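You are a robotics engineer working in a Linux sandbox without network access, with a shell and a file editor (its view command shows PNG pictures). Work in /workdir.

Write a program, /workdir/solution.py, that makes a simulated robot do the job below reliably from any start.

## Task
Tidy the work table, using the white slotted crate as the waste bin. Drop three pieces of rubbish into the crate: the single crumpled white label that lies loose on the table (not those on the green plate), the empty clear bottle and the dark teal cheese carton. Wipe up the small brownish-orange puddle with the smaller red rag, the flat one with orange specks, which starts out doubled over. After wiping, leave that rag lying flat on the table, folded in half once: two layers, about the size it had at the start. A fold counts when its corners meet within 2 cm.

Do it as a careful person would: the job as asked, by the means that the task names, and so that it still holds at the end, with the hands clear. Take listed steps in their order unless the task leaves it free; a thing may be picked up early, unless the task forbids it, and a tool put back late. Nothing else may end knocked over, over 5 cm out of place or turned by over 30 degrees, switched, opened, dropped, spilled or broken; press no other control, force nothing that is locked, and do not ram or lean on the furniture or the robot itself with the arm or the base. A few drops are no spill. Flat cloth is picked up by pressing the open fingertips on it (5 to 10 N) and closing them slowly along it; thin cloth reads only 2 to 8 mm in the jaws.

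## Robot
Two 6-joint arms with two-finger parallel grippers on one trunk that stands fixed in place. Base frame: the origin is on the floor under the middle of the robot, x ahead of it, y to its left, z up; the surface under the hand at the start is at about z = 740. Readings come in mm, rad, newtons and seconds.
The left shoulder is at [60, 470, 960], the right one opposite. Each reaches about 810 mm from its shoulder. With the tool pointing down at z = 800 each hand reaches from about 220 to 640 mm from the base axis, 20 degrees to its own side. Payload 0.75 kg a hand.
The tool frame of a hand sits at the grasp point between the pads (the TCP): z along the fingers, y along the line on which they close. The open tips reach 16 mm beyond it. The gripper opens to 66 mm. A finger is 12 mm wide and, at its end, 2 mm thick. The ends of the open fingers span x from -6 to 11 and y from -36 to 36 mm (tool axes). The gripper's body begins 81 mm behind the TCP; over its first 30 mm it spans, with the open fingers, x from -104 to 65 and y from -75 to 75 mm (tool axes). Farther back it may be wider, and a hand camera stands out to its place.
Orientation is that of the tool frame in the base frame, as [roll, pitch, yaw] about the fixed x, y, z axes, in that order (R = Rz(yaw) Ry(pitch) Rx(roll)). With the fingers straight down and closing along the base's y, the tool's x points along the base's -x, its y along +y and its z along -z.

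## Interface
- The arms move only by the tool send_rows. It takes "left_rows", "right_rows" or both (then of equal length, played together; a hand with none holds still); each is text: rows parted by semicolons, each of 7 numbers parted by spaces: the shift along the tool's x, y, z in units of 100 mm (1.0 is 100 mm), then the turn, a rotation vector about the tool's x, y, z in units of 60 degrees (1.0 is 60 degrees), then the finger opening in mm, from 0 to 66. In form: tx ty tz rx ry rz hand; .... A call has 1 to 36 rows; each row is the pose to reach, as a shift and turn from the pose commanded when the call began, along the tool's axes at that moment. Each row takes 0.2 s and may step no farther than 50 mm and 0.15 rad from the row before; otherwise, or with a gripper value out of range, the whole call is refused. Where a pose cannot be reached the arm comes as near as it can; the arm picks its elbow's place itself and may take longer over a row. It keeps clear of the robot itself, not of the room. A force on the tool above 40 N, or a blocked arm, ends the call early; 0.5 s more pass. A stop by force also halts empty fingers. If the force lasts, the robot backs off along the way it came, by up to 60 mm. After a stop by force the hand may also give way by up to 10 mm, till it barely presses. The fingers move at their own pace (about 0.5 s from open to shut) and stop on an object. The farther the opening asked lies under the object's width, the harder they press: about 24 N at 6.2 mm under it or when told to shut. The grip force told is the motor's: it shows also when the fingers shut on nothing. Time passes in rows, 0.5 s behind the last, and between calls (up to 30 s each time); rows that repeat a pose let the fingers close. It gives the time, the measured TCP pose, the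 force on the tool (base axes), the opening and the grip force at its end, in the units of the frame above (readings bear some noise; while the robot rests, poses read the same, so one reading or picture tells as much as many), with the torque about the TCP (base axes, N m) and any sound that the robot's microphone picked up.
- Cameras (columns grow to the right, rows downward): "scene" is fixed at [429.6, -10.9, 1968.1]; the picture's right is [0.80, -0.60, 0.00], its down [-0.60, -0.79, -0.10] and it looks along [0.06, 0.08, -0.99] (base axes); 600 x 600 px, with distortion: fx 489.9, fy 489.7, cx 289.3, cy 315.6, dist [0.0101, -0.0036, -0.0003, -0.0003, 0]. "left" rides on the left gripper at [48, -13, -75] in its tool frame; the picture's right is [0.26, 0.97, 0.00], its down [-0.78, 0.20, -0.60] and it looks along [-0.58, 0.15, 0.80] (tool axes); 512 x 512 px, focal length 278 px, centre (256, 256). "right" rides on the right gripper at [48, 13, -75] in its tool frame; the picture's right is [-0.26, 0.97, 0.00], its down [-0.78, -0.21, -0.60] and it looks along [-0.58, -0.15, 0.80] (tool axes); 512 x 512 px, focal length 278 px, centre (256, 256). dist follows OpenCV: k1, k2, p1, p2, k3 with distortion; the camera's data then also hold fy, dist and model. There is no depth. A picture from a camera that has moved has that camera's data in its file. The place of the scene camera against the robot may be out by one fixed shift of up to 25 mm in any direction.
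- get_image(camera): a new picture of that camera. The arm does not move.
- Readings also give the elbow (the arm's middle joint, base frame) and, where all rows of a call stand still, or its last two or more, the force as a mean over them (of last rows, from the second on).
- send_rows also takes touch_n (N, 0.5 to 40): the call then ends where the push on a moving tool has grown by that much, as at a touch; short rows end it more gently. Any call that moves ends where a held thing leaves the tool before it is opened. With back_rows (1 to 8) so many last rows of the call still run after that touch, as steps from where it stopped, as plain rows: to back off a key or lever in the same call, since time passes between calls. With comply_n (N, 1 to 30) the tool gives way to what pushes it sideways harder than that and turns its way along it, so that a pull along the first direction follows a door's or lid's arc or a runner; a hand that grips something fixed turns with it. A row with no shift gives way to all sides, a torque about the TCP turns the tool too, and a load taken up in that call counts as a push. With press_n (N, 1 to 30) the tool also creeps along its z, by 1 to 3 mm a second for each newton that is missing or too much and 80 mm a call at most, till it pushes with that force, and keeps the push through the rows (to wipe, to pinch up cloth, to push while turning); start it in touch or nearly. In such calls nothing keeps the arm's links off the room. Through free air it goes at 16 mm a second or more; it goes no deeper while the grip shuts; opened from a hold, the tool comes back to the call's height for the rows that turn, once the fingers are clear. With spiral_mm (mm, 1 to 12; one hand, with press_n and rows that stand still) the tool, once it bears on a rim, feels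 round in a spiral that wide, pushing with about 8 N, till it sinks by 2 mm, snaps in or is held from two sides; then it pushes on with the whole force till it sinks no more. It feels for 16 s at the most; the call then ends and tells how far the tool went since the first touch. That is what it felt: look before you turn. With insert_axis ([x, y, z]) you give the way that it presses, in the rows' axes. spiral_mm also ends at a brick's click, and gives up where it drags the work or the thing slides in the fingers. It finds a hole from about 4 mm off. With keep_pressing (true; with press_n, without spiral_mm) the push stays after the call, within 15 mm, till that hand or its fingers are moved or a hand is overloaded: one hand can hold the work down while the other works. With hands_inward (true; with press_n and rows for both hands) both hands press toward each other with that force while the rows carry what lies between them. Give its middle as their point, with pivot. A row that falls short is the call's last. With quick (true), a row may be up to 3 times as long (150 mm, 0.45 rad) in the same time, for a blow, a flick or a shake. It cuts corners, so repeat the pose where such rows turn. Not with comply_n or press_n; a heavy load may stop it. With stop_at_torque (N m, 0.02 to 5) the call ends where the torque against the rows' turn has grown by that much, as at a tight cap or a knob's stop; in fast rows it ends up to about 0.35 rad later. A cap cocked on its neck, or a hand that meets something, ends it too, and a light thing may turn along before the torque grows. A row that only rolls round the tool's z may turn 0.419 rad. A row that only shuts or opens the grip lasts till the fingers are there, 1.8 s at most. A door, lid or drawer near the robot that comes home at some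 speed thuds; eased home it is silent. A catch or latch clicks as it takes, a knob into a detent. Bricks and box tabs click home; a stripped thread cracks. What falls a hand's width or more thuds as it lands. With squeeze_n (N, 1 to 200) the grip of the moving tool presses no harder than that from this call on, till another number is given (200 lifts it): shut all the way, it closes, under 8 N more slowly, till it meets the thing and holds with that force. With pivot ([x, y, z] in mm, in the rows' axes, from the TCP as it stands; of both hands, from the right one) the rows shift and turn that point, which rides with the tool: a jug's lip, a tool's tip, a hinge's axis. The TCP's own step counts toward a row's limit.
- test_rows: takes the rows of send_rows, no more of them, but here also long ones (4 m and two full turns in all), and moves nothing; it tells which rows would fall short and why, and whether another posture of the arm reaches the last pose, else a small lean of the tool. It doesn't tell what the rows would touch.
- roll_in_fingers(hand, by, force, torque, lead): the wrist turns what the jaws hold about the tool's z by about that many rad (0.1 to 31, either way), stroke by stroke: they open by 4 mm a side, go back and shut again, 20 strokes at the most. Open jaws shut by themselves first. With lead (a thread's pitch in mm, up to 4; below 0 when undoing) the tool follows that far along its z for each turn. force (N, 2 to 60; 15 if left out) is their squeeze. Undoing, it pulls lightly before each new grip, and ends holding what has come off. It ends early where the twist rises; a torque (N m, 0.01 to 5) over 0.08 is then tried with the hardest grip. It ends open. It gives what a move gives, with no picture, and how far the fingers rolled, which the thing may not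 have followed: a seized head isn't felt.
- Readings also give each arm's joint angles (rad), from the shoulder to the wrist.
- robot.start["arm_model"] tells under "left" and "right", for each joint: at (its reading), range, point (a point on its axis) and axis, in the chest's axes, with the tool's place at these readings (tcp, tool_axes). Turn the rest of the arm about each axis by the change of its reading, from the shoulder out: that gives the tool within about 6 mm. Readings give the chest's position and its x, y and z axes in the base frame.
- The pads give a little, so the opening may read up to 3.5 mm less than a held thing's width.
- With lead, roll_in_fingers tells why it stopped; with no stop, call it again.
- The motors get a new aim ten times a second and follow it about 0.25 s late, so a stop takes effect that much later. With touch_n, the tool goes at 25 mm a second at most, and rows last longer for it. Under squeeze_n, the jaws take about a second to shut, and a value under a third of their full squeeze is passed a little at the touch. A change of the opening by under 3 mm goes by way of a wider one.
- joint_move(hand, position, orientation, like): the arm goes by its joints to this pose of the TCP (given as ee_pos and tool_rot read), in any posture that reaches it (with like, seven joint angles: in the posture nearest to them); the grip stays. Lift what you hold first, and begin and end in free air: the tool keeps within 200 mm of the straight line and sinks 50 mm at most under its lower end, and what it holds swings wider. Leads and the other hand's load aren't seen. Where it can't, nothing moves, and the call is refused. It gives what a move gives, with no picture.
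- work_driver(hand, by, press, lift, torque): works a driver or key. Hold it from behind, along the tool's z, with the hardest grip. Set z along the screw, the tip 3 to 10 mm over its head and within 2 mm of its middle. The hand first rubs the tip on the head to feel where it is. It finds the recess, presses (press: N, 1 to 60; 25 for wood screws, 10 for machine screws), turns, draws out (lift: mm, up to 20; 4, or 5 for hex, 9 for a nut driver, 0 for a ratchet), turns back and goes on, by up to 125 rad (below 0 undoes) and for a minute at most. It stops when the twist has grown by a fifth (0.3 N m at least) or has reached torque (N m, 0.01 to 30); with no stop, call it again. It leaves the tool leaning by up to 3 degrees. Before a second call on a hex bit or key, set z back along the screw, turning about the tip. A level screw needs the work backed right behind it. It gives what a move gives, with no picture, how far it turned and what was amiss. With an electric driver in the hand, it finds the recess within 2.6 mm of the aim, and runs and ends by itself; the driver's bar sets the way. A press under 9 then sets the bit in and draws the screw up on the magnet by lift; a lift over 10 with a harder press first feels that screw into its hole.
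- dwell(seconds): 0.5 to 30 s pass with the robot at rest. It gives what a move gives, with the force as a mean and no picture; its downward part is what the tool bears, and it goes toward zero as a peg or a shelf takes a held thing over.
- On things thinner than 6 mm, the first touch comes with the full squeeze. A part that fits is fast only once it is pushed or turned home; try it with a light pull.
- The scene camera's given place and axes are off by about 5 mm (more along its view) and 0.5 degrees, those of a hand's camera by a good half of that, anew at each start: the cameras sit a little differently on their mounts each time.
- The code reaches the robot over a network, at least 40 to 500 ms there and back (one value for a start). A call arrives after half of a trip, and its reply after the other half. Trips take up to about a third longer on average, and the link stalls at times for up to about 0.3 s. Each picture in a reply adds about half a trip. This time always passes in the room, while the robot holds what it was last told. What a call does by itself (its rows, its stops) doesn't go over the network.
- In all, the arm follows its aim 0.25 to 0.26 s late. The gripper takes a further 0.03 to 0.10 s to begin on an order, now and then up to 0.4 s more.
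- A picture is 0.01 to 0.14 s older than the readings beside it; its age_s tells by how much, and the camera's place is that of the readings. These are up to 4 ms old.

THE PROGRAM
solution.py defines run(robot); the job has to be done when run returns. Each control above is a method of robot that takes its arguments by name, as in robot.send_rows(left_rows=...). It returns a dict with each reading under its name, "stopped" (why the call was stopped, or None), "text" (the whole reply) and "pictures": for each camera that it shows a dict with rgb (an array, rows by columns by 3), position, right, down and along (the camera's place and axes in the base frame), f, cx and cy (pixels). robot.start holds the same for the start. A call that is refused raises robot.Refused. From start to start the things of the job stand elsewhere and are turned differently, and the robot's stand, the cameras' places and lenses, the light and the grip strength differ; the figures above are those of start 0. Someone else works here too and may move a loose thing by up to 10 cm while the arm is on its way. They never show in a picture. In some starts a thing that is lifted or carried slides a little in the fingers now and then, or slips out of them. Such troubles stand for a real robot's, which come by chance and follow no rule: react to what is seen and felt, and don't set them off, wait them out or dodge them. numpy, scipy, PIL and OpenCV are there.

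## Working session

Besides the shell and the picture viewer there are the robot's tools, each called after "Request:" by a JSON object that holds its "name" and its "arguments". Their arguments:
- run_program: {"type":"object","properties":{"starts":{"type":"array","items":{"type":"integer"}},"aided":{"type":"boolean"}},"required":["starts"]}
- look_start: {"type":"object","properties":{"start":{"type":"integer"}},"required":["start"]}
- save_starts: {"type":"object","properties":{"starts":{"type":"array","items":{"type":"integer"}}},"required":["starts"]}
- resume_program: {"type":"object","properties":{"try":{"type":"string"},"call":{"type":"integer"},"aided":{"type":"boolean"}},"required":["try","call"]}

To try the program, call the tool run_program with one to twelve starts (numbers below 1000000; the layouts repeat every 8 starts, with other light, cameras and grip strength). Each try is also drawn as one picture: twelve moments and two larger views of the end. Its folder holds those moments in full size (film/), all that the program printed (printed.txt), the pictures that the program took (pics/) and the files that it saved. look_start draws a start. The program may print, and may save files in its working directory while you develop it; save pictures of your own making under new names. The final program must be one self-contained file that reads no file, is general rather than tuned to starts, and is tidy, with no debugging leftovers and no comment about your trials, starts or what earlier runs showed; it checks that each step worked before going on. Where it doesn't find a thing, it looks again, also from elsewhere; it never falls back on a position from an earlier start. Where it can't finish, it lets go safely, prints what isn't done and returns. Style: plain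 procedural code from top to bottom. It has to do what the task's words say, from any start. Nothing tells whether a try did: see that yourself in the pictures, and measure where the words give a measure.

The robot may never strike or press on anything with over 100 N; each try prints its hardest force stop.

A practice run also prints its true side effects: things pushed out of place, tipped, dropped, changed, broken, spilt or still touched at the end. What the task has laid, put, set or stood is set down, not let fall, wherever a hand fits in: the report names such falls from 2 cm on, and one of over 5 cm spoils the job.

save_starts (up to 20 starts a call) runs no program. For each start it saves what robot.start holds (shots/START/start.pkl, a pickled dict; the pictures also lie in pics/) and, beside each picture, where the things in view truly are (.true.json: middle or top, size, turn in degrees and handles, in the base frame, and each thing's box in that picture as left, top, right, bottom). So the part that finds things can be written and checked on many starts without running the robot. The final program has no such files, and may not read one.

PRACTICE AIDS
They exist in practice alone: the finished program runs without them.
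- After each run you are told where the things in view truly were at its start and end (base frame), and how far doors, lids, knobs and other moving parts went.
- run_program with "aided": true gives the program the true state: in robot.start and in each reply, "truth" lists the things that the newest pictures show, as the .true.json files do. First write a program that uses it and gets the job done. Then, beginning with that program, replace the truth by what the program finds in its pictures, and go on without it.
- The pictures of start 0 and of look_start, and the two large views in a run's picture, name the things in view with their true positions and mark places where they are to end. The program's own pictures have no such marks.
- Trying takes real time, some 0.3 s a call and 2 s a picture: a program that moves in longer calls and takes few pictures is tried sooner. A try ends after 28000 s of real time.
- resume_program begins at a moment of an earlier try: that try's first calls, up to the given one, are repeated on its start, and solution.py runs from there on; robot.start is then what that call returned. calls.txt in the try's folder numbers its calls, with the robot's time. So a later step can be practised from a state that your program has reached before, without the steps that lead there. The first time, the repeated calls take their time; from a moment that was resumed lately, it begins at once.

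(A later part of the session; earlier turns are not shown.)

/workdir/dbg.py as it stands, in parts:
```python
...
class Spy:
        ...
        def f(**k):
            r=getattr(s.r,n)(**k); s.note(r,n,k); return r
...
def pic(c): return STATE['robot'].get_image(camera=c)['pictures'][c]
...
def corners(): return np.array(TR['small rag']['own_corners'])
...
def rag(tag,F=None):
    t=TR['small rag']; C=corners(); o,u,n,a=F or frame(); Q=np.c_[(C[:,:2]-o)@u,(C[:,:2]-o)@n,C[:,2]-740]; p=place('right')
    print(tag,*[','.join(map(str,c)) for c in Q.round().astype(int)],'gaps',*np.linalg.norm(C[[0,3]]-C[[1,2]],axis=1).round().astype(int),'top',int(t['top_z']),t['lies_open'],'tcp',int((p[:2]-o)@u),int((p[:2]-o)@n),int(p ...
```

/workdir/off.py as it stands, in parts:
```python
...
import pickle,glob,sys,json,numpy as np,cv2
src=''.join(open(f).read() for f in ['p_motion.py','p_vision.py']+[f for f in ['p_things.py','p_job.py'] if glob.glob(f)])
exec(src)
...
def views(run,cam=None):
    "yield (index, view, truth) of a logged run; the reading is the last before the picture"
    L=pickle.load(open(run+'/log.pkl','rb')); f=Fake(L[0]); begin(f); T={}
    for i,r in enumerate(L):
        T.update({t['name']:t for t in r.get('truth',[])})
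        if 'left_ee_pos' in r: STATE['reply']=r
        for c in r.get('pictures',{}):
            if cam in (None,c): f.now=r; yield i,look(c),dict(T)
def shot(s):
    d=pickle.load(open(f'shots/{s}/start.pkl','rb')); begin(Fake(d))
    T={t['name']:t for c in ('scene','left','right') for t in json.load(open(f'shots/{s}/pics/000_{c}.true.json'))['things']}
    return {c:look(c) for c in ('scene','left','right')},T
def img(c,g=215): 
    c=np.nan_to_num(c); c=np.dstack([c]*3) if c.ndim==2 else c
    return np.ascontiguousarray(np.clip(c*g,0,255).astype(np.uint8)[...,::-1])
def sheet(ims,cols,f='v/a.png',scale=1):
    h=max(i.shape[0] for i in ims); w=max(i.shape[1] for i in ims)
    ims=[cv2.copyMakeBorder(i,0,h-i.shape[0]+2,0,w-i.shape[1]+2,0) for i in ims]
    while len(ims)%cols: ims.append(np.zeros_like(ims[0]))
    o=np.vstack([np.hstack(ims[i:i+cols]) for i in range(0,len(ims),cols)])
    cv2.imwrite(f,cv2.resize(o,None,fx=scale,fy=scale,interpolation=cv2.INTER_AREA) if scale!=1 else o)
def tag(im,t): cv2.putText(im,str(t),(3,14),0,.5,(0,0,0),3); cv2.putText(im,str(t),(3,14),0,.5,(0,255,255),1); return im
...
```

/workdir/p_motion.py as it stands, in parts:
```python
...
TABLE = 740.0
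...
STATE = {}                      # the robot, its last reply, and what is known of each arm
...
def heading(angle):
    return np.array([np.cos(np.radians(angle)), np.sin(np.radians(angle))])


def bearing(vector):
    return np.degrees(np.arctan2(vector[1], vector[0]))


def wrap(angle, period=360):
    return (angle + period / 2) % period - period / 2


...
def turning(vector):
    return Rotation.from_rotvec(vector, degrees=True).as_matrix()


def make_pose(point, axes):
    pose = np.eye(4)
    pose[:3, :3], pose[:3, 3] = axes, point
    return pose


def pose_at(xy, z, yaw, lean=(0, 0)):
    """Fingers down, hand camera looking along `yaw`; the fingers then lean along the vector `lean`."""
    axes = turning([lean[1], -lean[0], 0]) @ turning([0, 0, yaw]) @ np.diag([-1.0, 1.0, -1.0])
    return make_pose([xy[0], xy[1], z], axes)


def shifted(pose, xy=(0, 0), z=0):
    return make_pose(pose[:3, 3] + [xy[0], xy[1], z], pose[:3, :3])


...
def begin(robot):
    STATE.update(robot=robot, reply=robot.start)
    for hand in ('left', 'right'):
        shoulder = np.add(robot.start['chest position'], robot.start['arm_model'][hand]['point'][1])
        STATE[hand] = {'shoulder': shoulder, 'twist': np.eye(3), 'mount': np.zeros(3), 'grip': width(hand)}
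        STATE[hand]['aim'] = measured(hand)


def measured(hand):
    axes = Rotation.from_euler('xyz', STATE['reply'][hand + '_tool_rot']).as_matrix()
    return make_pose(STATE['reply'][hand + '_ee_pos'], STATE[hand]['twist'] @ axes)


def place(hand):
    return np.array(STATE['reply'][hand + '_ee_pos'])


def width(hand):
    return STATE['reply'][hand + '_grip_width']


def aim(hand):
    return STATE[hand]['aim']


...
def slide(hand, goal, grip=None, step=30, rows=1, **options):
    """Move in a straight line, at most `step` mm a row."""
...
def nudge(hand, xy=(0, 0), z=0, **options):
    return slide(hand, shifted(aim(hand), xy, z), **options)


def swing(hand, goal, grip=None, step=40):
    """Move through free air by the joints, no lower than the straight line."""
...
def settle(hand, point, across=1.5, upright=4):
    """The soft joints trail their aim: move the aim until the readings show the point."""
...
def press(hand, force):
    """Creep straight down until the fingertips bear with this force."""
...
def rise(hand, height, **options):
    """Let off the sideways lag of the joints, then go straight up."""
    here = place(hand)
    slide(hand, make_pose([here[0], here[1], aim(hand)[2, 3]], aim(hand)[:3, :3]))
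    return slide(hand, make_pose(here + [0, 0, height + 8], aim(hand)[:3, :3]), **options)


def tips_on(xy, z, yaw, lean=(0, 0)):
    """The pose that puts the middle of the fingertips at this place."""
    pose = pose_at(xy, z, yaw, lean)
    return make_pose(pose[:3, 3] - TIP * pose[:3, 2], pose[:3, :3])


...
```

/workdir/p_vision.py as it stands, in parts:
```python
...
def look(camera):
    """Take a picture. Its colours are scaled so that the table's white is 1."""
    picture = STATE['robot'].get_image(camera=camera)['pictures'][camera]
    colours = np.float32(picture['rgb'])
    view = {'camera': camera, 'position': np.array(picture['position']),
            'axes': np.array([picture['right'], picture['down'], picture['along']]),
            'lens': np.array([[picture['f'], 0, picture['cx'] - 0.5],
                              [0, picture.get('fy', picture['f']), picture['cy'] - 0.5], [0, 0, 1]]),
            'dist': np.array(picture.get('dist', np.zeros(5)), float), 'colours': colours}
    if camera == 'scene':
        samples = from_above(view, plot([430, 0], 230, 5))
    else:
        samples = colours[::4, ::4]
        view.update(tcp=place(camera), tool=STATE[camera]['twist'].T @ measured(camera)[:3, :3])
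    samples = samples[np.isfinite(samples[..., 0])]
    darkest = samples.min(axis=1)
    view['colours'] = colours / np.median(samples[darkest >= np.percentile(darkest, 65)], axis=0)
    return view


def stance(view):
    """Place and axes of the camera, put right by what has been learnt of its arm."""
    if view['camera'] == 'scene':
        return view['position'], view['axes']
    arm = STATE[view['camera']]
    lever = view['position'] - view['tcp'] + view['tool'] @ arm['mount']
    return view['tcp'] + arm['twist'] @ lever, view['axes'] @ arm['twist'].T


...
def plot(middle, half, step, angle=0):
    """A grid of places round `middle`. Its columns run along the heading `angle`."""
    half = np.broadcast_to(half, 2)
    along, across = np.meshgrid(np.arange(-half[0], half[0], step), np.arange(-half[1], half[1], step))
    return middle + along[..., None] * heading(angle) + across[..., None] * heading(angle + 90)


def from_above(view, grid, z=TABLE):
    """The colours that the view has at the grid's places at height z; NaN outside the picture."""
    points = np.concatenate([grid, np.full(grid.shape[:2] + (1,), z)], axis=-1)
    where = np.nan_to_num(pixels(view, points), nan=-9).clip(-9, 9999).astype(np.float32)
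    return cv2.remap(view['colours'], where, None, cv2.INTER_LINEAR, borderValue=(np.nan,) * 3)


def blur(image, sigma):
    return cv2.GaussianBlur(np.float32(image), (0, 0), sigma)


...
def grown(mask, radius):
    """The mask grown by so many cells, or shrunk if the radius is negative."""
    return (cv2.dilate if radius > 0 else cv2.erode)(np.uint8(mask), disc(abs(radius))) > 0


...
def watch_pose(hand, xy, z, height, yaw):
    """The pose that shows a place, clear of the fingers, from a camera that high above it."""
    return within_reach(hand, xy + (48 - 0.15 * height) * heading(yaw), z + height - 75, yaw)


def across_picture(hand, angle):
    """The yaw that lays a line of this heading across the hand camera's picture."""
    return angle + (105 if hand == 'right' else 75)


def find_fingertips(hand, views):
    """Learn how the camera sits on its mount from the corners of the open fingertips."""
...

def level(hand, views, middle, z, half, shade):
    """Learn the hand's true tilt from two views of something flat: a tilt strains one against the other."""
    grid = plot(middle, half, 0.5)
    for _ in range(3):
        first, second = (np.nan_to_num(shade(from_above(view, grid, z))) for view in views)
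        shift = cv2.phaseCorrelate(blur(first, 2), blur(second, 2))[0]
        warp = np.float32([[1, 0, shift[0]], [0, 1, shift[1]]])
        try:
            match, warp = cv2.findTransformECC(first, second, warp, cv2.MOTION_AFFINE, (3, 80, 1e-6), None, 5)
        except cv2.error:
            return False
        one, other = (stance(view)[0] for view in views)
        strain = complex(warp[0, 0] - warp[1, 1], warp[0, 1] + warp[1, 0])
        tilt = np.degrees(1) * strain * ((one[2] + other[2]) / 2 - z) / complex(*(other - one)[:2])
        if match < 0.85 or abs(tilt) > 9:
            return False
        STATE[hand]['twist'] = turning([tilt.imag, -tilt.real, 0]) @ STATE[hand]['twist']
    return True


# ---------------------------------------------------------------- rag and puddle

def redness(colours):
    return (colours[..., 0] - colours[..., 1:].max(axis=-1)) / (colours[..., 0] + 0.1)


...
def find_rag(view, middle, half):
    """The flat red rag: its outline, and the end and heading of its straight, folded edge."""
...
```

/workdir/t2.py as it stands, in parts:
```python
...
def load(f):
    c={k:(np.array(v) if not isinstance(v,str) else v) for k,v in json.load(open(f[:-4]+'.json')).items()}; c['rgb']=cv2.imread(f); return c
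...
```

View /workdir/v/a.png

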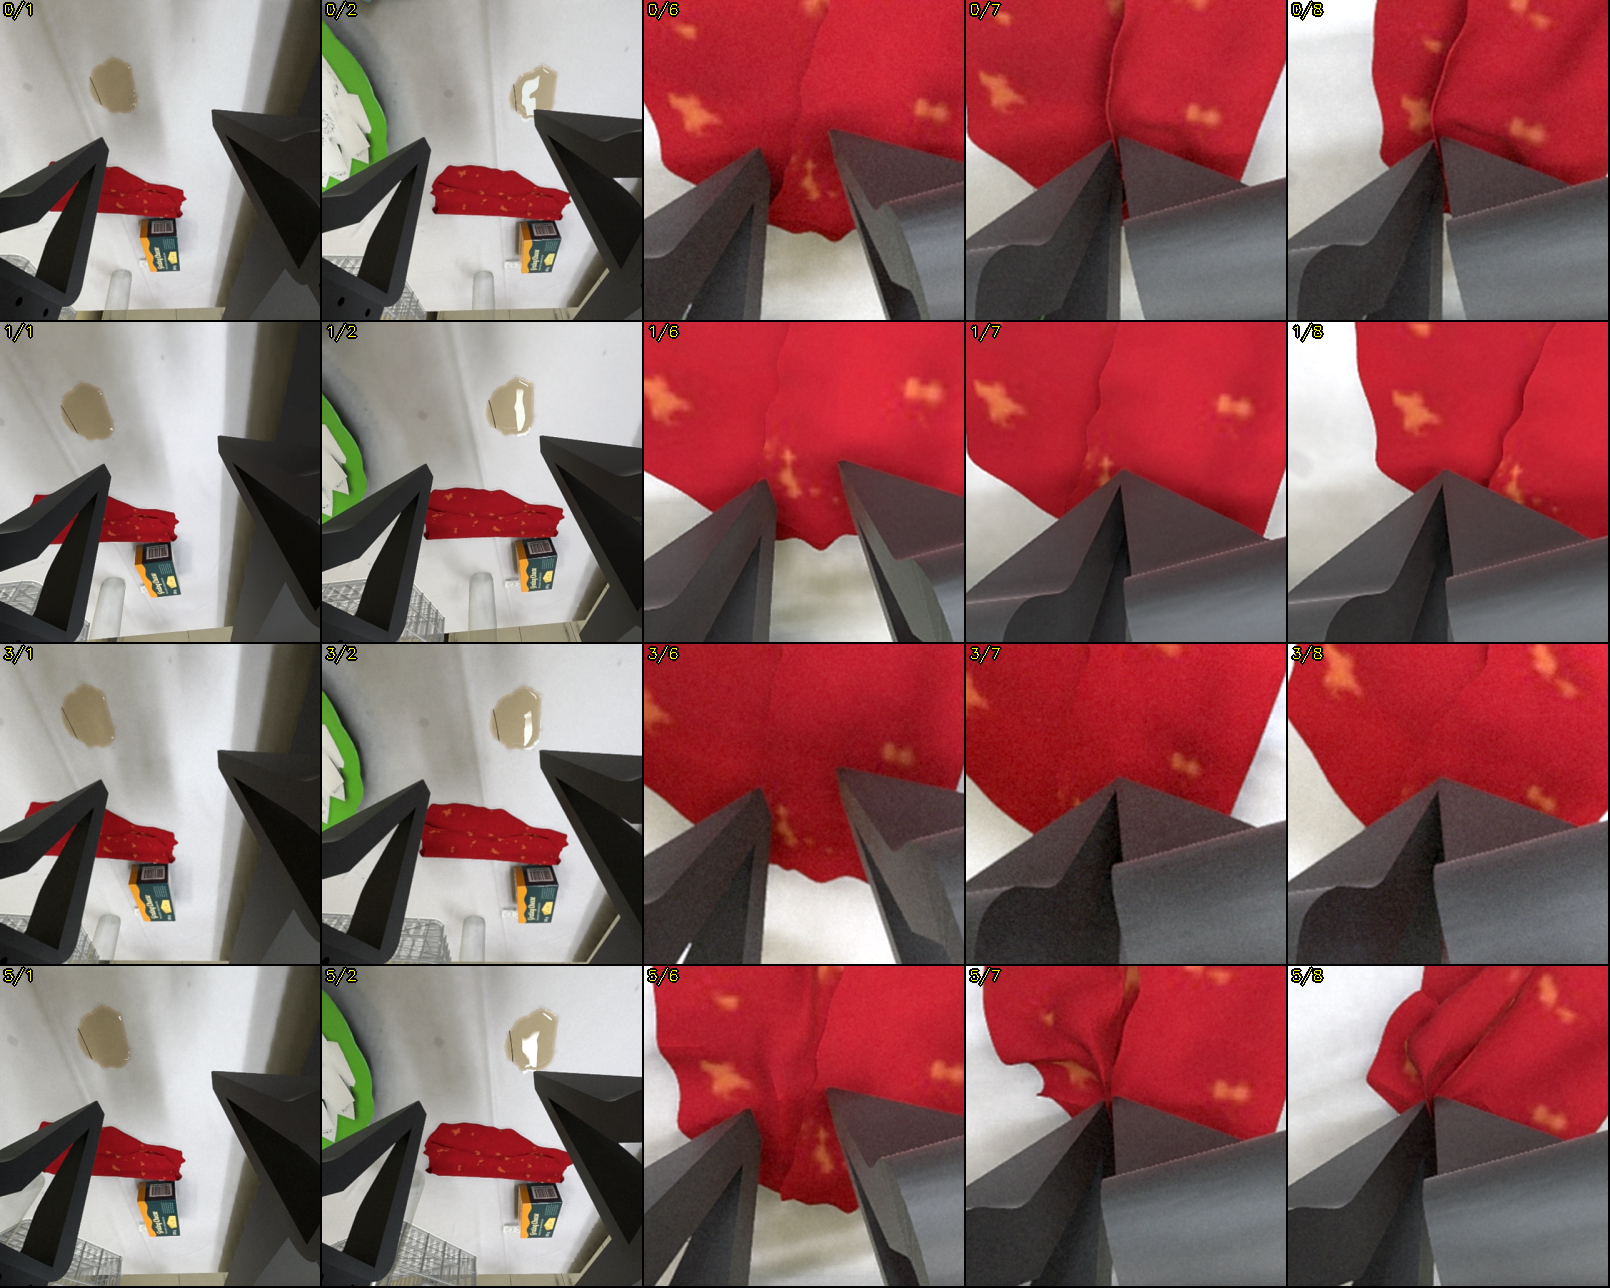

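```bash
cd /workdir
cat > t7.py <<'E'
from off import *
def darkline(view,rag):
    grid=plot(rag['origin']+rag['long']/2*rag['along']+55*rag['across'],[rag['long']/2+10,60],0.5,rag['angle'])[::-1]
    c=from_above(view,grid,TABLE+3); cloth=grown(redness(c)>0.2,-5)
    speck=grown(redness(blur(c,1))<np.median(redness(c)[cloth])-0.05,2)
    w=np.float32(cloth&~speck); R=np.log(np.nan_to_num(c[...,0])+.02)
    sm=lambda sx,sy: cv2.GaussianBlur(R*w,(0,0),sx,sigmaY=sy)/(cv2.GaussianBlur(w,(0,0),sx,sigmaY=sy)+1e-3)
    d=(sm(3,6)-sm(3,1.2))*w
    return grid,d,c
out=[]
for run,js in (('017_start0',(4,5,9)),('017_start1',(4,5,9)),('017_start3',(4,5,9)),('017_start5',(4,5,9))):
    vs=[v for i,v,T in views('runs/'+run,'right')]
    for j in js:
        r=find_rag(vs[j],[380,-30],220); g,d,c=darkline(vs[j],r); im=img(.5-d*12,255)
        out.append(tag(im,run+'/%d'%j)); 
sheet(out,3)
E
python3 t7.py
```

```text
(no output)
```

View /workdir/v/a.png

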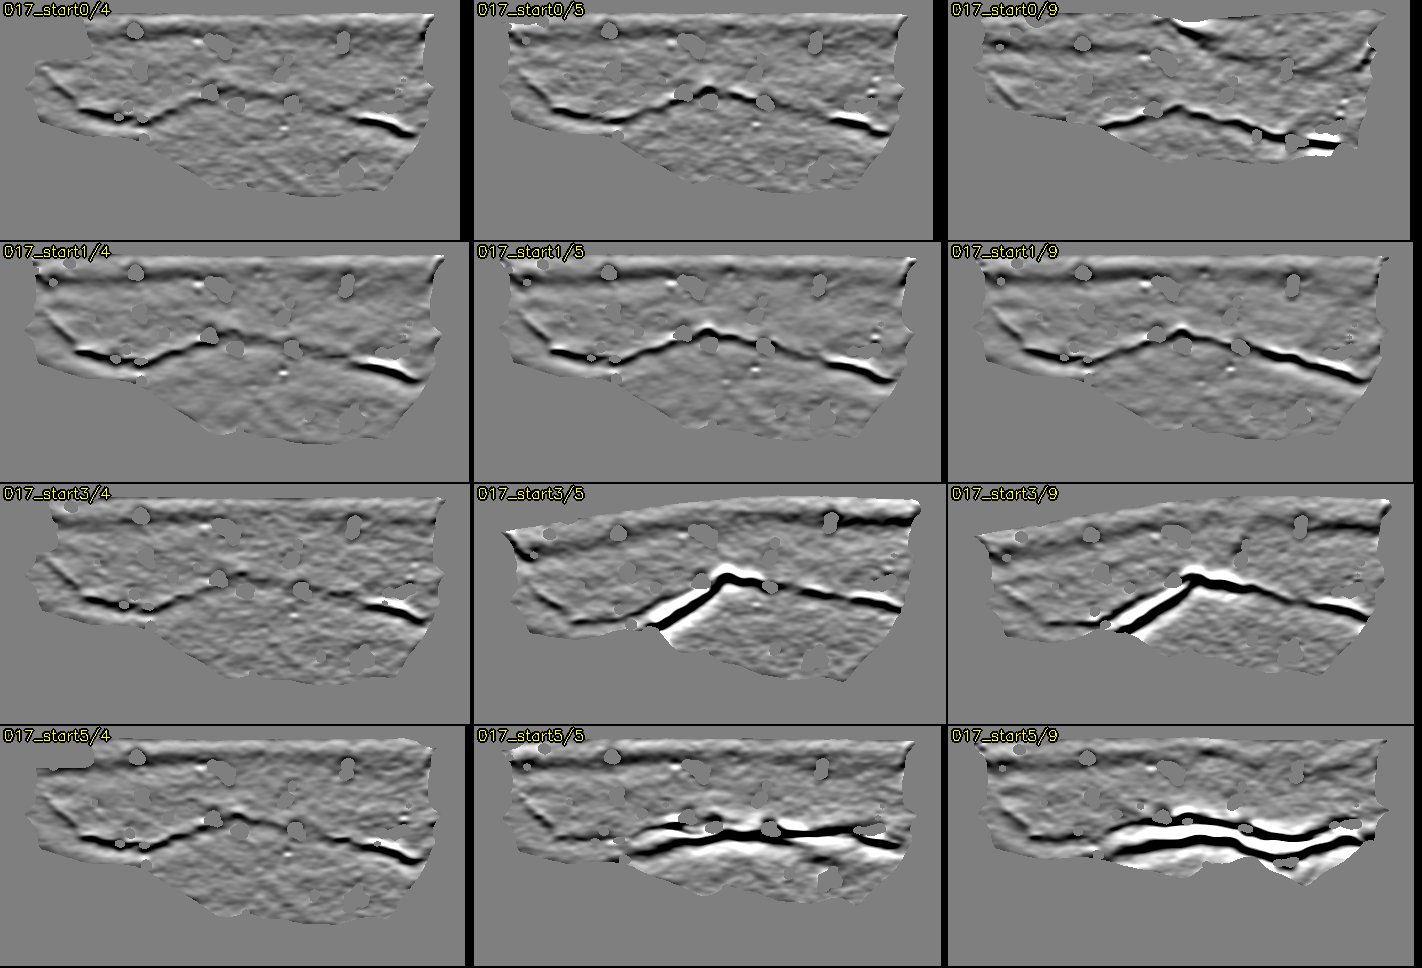

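```bash
cd /workdir && python3 - <<'E'
s=open('p_vision.py').read()
s=s.replace("""    samples = samples[np.isfinite(samples[..., 0])]
    darkest = samples.min(axis=1)
    view['colours'] = colours / np.median(samples[darkest >= np.percentile(darkest, 65)], axis=0)
""","""    samples = samples[np.isfinite(samples[..., 0])]
    darkest = samples.min(axis=1)
    view['colours'] = colours / np.median(samples[darkest >= np.percentile(darkest, 85)], axis=0)
""")
s=s.replace("(48 - 0.15 * height)","(48 - 0.095 * height)")
s+='''

def flap_edge(view, rag):
    """The free edge of the upper layer, which shows as a thin dark line: rows of x, y along the fold."""
    half = rag['long'] / 2
    grid = plot(rag['origin'] + half * rag['along'] + 65 * rag['across'], [half + 8, 45], 0.5, rag['angle'])
    colours = from_above(view, grid, TABLE + 3)
    cloth = grown(redness(colours) > 0.2, -5)
    speck = grown(redness(blur(colours, 1)) < np.median(redness(colours)[cloth]) - 0.05, 2)
    weight = np.float32(cloth & ~speck)
    light = weight * np.log(np.nan_to_num(colours[..., 0]) + 0.02)
    wide, thin = (cv2.GaussianBlur(light, (0, 0), 3, sigmaY=sigma)
                  / (cv2.GaussianBlur(weight, (0, 0), 3, sigmaY=sigma) + 1e-3) for sigma in (6, 1.2))
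    score = np.clip((wide - thin) * weight, -0.01, 0.03)
    steps = np.zeros(score.shape, int)
    total = score[:, 0]
    for column in range(1, score.shape[1]):
        options = np.stack([np.r_[-9, total[:-1]] - 0.003, total, np.r_[total[1:], -9] - 0.003])
        steps[:, column], total = options.argmax(axis=0) - 1, options.max(axis=0) + score[:, column]
    row, edge = int(total.argmax()), []
    for column in range(score.shape[1] - 1, -1, -1):
        if cloth[row, column]:
            edge.append(grid[row, column])
        row += steps[row, column]
    return np.array(edge[::-1])


def drift(old, new, spot):
    """How far the rag round a spot lies in the new view from where the old one has it; None if unlike."""
    around = np.nan_to_num(redness(from_above(old, plot(spot, 95, 0.5), TABLE + 3))).clip(0, 1)
    colours = from_above(new, plot(spot, 60, 0.5), TABLE + 3)
    seen = grown(grown((redness(colours) > 0.35) | (colours.min(axis=2) > 0.5), 3), -9)
    if seen.sum() < 5000:
        return None
    patch = np.nan_to_num(redness(colours)).clip(0, 1)
    cost = cv2.matchTemplate(blur(around, 1.5), blur(patch, 1.5), cv2.TM_SQDIFF, mask=np.float32(seen)) / seen.sum()
    least, _, where, _ = cv2.minMaxLoc(cost)
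    return 35 - 0.5 * np.array(where) if least < 0.012 else None
'''
open('p_vision.py','w').write(s)
E
cat > t7.py <<'E'
from off import *
for run in ('017_start0','017_start1','017_start3','017_start5'):
    L=pickle.load(open('runs/'+run+'/log.pkl','rb')); print([int(np.percentile(r['pictures']['right']['rgb'][...,1],92)) for r in L if 'right' in r.get('pictures',{})],[int(np.median(r['pictures']['right']['rgb'][470:,470:,1])) for r in L if 'right' in r.get('pictures',{})])
    vs=[v for i,v,T in views('runs/'+run,'right')]; find_fingertips('right',vs[1:3])
    for j in (4,5):
        r=find_rag(vs[j],[380,-30],220); e=flap_edge(vs[j],r)-r['origin']; a,b=e@r['along'],e@r['across']; print(a[0].round(),a[-1].round(),np.interp([20,30,42,60,75,100,130,160,184,195],a,b))
    p=vs[6]['tcp'][:2]; print('drift',drift(vs[5],vs[6],p),drift(vs[9],vs[10],vs[10]['tcp'][:2]))
E
python3 t7.py
```

```text
[232, 220, 235, 216, 227, 220, 190, 213, 199, 230, 205, 221, 225, 233] [218, 73, 49, 36, 37, 33, 50, 57, 53, 34, 43, 49, 50, 34]
3.0 204.0 [40.  50.  54.5 57.  51.5 43.  45.5 50.  59.5 63. ]
2.0 200.0 [40.  50.  54.  56.5 51.5 45.  45.  52.  59.5 62.5]
drift [10.5 -0.5] [ 7.5 -9.5]
[201, 200, 224, 204, 201, 212, 185, 186, 175, 207, 206, 214, 186, 199] [189, 61, 49, 138, 63, 36, 53, 56, 54, 32, 50, 53, 44, 30]
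2.0 202.0 [40.  50.  54.  57.  51.5 43.  45.5 52.  61.5 64. ]
2.0 201.0 [40.  50.  53.5 55.5 50.  43.5 44.  53.  61.5 63.5]
drift [-2.  -1.5] [-5.   0.5]
[218, 201, 206, 220, 204, 196, 201, 175, 176, 216, 203, 198, 187, 212] [215, 69, 45, 35, 41, 31, 43, 37, 44, 132, 35, 40, 39, 129]
7.0 204.0 [40.5 50.  55.5 58.  54.5 47.  46.5 50.5 60.  62.5]
9.0 203.0 [53.  57.5 64.5 63.5 63.  57.5 46.5 51.5 54.5 56.5]
drift [11.5 -6.5] [ 14. -10.]
[183, 199, 200, 193, 204, 189, 188, 176, 193, 193, 191, 198, 200, 189] [183, 70, 43, 34, 34, 30, 54, 51, 58, 106, 41, 44, 43, 104]
2.0 204.0 [40.  49.5 55.  57.  52.  45.  46.  52.5 59.5 61.5]
4.0 206.0 [40.5 49.  51.5 51.  59.  54.5 51.5 50.  53.5 54.5]
drift [11. -1.] [ 8.  -8.5]
```

```bash
cd /workdir && python3 - <<'E'
s=open('p_vision.py').read()
a=s.index("    if camera == 'scene':\n        samples"); b=s.index("def stance")
s=s[:a]+"""    if camera != 'scene':
        view.update(tcp=place(camera), tool=STATE[camera]['twist'].T @ measured(camera)[:3, :3])
    if camera not in STATE['white']:
        samples = from_above(view, plot([430, 0], 230, 5)) if camera == 'scene' else colours[::4, ::4]
        samples = samples[np.isfinite(samples[..., 0])]
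        darkest = samples.min(axis=1)
        STATE['white'][camera] = np.median(samples[darkest >= np.percentile(darkest, 70)], axis=0)
    view['colours'] = colours / STATE['white'][camera]
    return view


"""+s[b:]
a=s.index("def level("); b=s.index("# ---------------------------------------------------------------- rag and puddle")
s=s[:a]+'''def level(hand, views, grid, z, shade):
    """Learn the hand's true tilt from two views of something flat: a tilt strains one against the other."""
    arm = STATE[hand]
    before = arm['twist']
    frame = complex(*(grid[0, 1] - grid[0, 0]))
    for _ in range(3):
        first, second = (np.nan_to_num(shade(from_above(view, grid, z))) for view in views)
        shift = cv2.phaseCorrelate(blur(first, 2), blur(second, 2))[0]
        warp = np.float32([[1, 0, shift[0]], [0, 1, shift[1]]])
        try:
            match, warp = cv2.findTransformECC(first, second, warp, cv2.MOTION_AFFINE, (3, 80, 1e-6), None, 5)
        except cv2.error:
            match = 0
            break
        one, other = (stance(view)[0] for view in views)
        strain = complex(warp[0, 0] - warp[1, 1], warp[0, 1] + warp[1, 0]) * frame / frame.conjugate()
        tilt = np.degrees(1) * strain * ((one[2] + other[2]) / 2 - np.mean(z)) / complex(*(other - one)[:2])
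        arm['twist'] = turning([tilt.imag, -tilt.real, 0]) @ arm['twist']
    if match < 0.85 or arm['twist'][2, 2] < np.cos(np.radians(9)):
        arm['twist'] = before
        return False
    arm['aim'] = make_pose(arm['aim'][:3, 3], arm['twist'] @ before.T @ arm['aim'][:3, :3])
    return True


'''+s[b:]
s=s.replace("points = np.concatenate([grid, np.full(grid.shape[:2] + (1,), z)], axis=-1)","points = np.dstack([grid, np.broadcast_to(z, grid.shape[:2])])")
open('p_vision.py','w').write(s)
s=open('p_motion.py').read()
s=s.replace("STATE.update(robot=robot, reply=robot.start)","STATE.update(robot=robot, reply=robot.start, white={})")
open('p_motion.py','w').write(s)
E
cat > x.py <<'E'
def shut(h,n,rows=8):
    for i in range(3):
        if nudge(h,grip=0,rows=rows,hold=3,press_n=n): break
        STATE[h]['grip']=width(h); press(h,n)
def to(h,point,turn=0,step=4,upright=3):
    slide(h,make_pose(aim(h)[:3,3]+point-place(h),turning([0,0,turn])@aim(h)[:3,:3]),step=step); settle(h,point,across=2,upright=upright)
def tw(h): return Rotation.from_matrix(STATE[h]['twist']).as_rotvec(degrees=True)
def at(r,a,b): return r['origin']+a*r['along']+b*r['across']
def see(h,r,d=0):
    c=at(r,107,48); swing(h,watch_pose(h,c+d*r['along'],TABLE,300,across_picture(h,r['angle'])),66); v=look(h); return v,find_rag(v,c,200)
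def gp(tag):
    o,u,n,a=frame(); C=corners(); t=TR['small rag']; f=lambda d:'%d,%d,%d'%(round(d[:2]@U),round(d[:2]@N),d[2])
    print(tag,'near',f(C[1]-C[0]),'far',f(C[2]-C[3]),'gaps',*np.linalg.norm(C[[0,3]]-C[[1,2]],axis=1).round().astype(int),'top',int(t['top_z']),'c0',f(C[0]-C0[0]),'c3',f(C[3]-C0[3]),'z',int(place('right')[2]),'g',width('right'))
def tug(h,v,r,u0,A,B,tilt,pulls,L):
    e=flap_edge(v,r); s=(e-r['origin'])@r['along']; k=np.abs(s-u0)<8; p=e[k].mean(0); ang=bearing(e[k][-1]-e[k][0]); ang=r['angle']+np.clip(wrap(ang-r['angle']),-20,20); d=heading(ang-90)
    P=tips_on(p+(B-A)/2*d,TABLE,ang,tilt*d); swing(h,shifted(P,z=60),A+B); slide(h,shifted(P,z=22)); settle(h,P[:3,3]+[0,0,28],upright=9)
    dr=drift(v,look(h),p); P=shifted(P,dr); slide(h,shifted(aim(h),dr,-15),step=10); settle(h,P[:3,3]+[0,0,12],upright=8,across=1); press(h,3)
    print('drift',dr,drift(v,look(h),p),'miss',(place(h)-P[:3,3])); shut(h,3); gp('pinch'); q=place(h)
    rise(h,L-8,step=5); settle(h,q+[0,0,L],across=3,upright=2); gp('lift'); pic(h)
    for a,b in pulls:
        pull=a*r['along']+b*r['across']; to(h,q+np.r_[pull,L]); gp('%d,%d'%(a,b))
    pic(h); nudge(h,grip=A+B,rows=5); rise(h,40,step=10); gp('free')
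def test(k):
    global U,N,C0
    h='right'; swing('left',pose_at([310,540],1000,15)); swing(h,pose_at([310,-540],1000,-15)); S=look('scene')
    r=find_rag(S,[400,50],[250,300]); o,U,N,_=frame(); C0=corners()
    a,r1=see(h,r,-55); b,r=see(h,r,55); find_fingertips(h,[a,b]); r=find_rag(b,at(r,107,48),200)
    g=plot(at(r,107,45),[135,68],.5,r['angle']); z=TABLE+6-.06*((g-r['origin'])@r['across'])
    print(level(h,[a,b],g,z,lambda c:redness(c).clip(.25,1)-.25),tw(h),STATE[h]['mount'])
    v,r=see(h,r); print('rag',r['origin'],r['angle'])
    u0,pulls={0:(184,[(0,15),(0,28),(-8,30),(-8,38)]),3:(140,[(0,10),(0,20),(-8,20),(-14,24)]),5:(44,[(0,10),(-8,10),(-15,15),(-15,24)]),8:(110,[(0,10),(0,20),(-8,20),(-14,22)])}[k]
    tug(h,v,r,u0,11,10,2,pulls,9); see(h,r); gp('end')
E
cat p_motion.py p_vision.py dbg.py x.py > solution.py; python3 -c "import solution"
```

```text
(no output)
```

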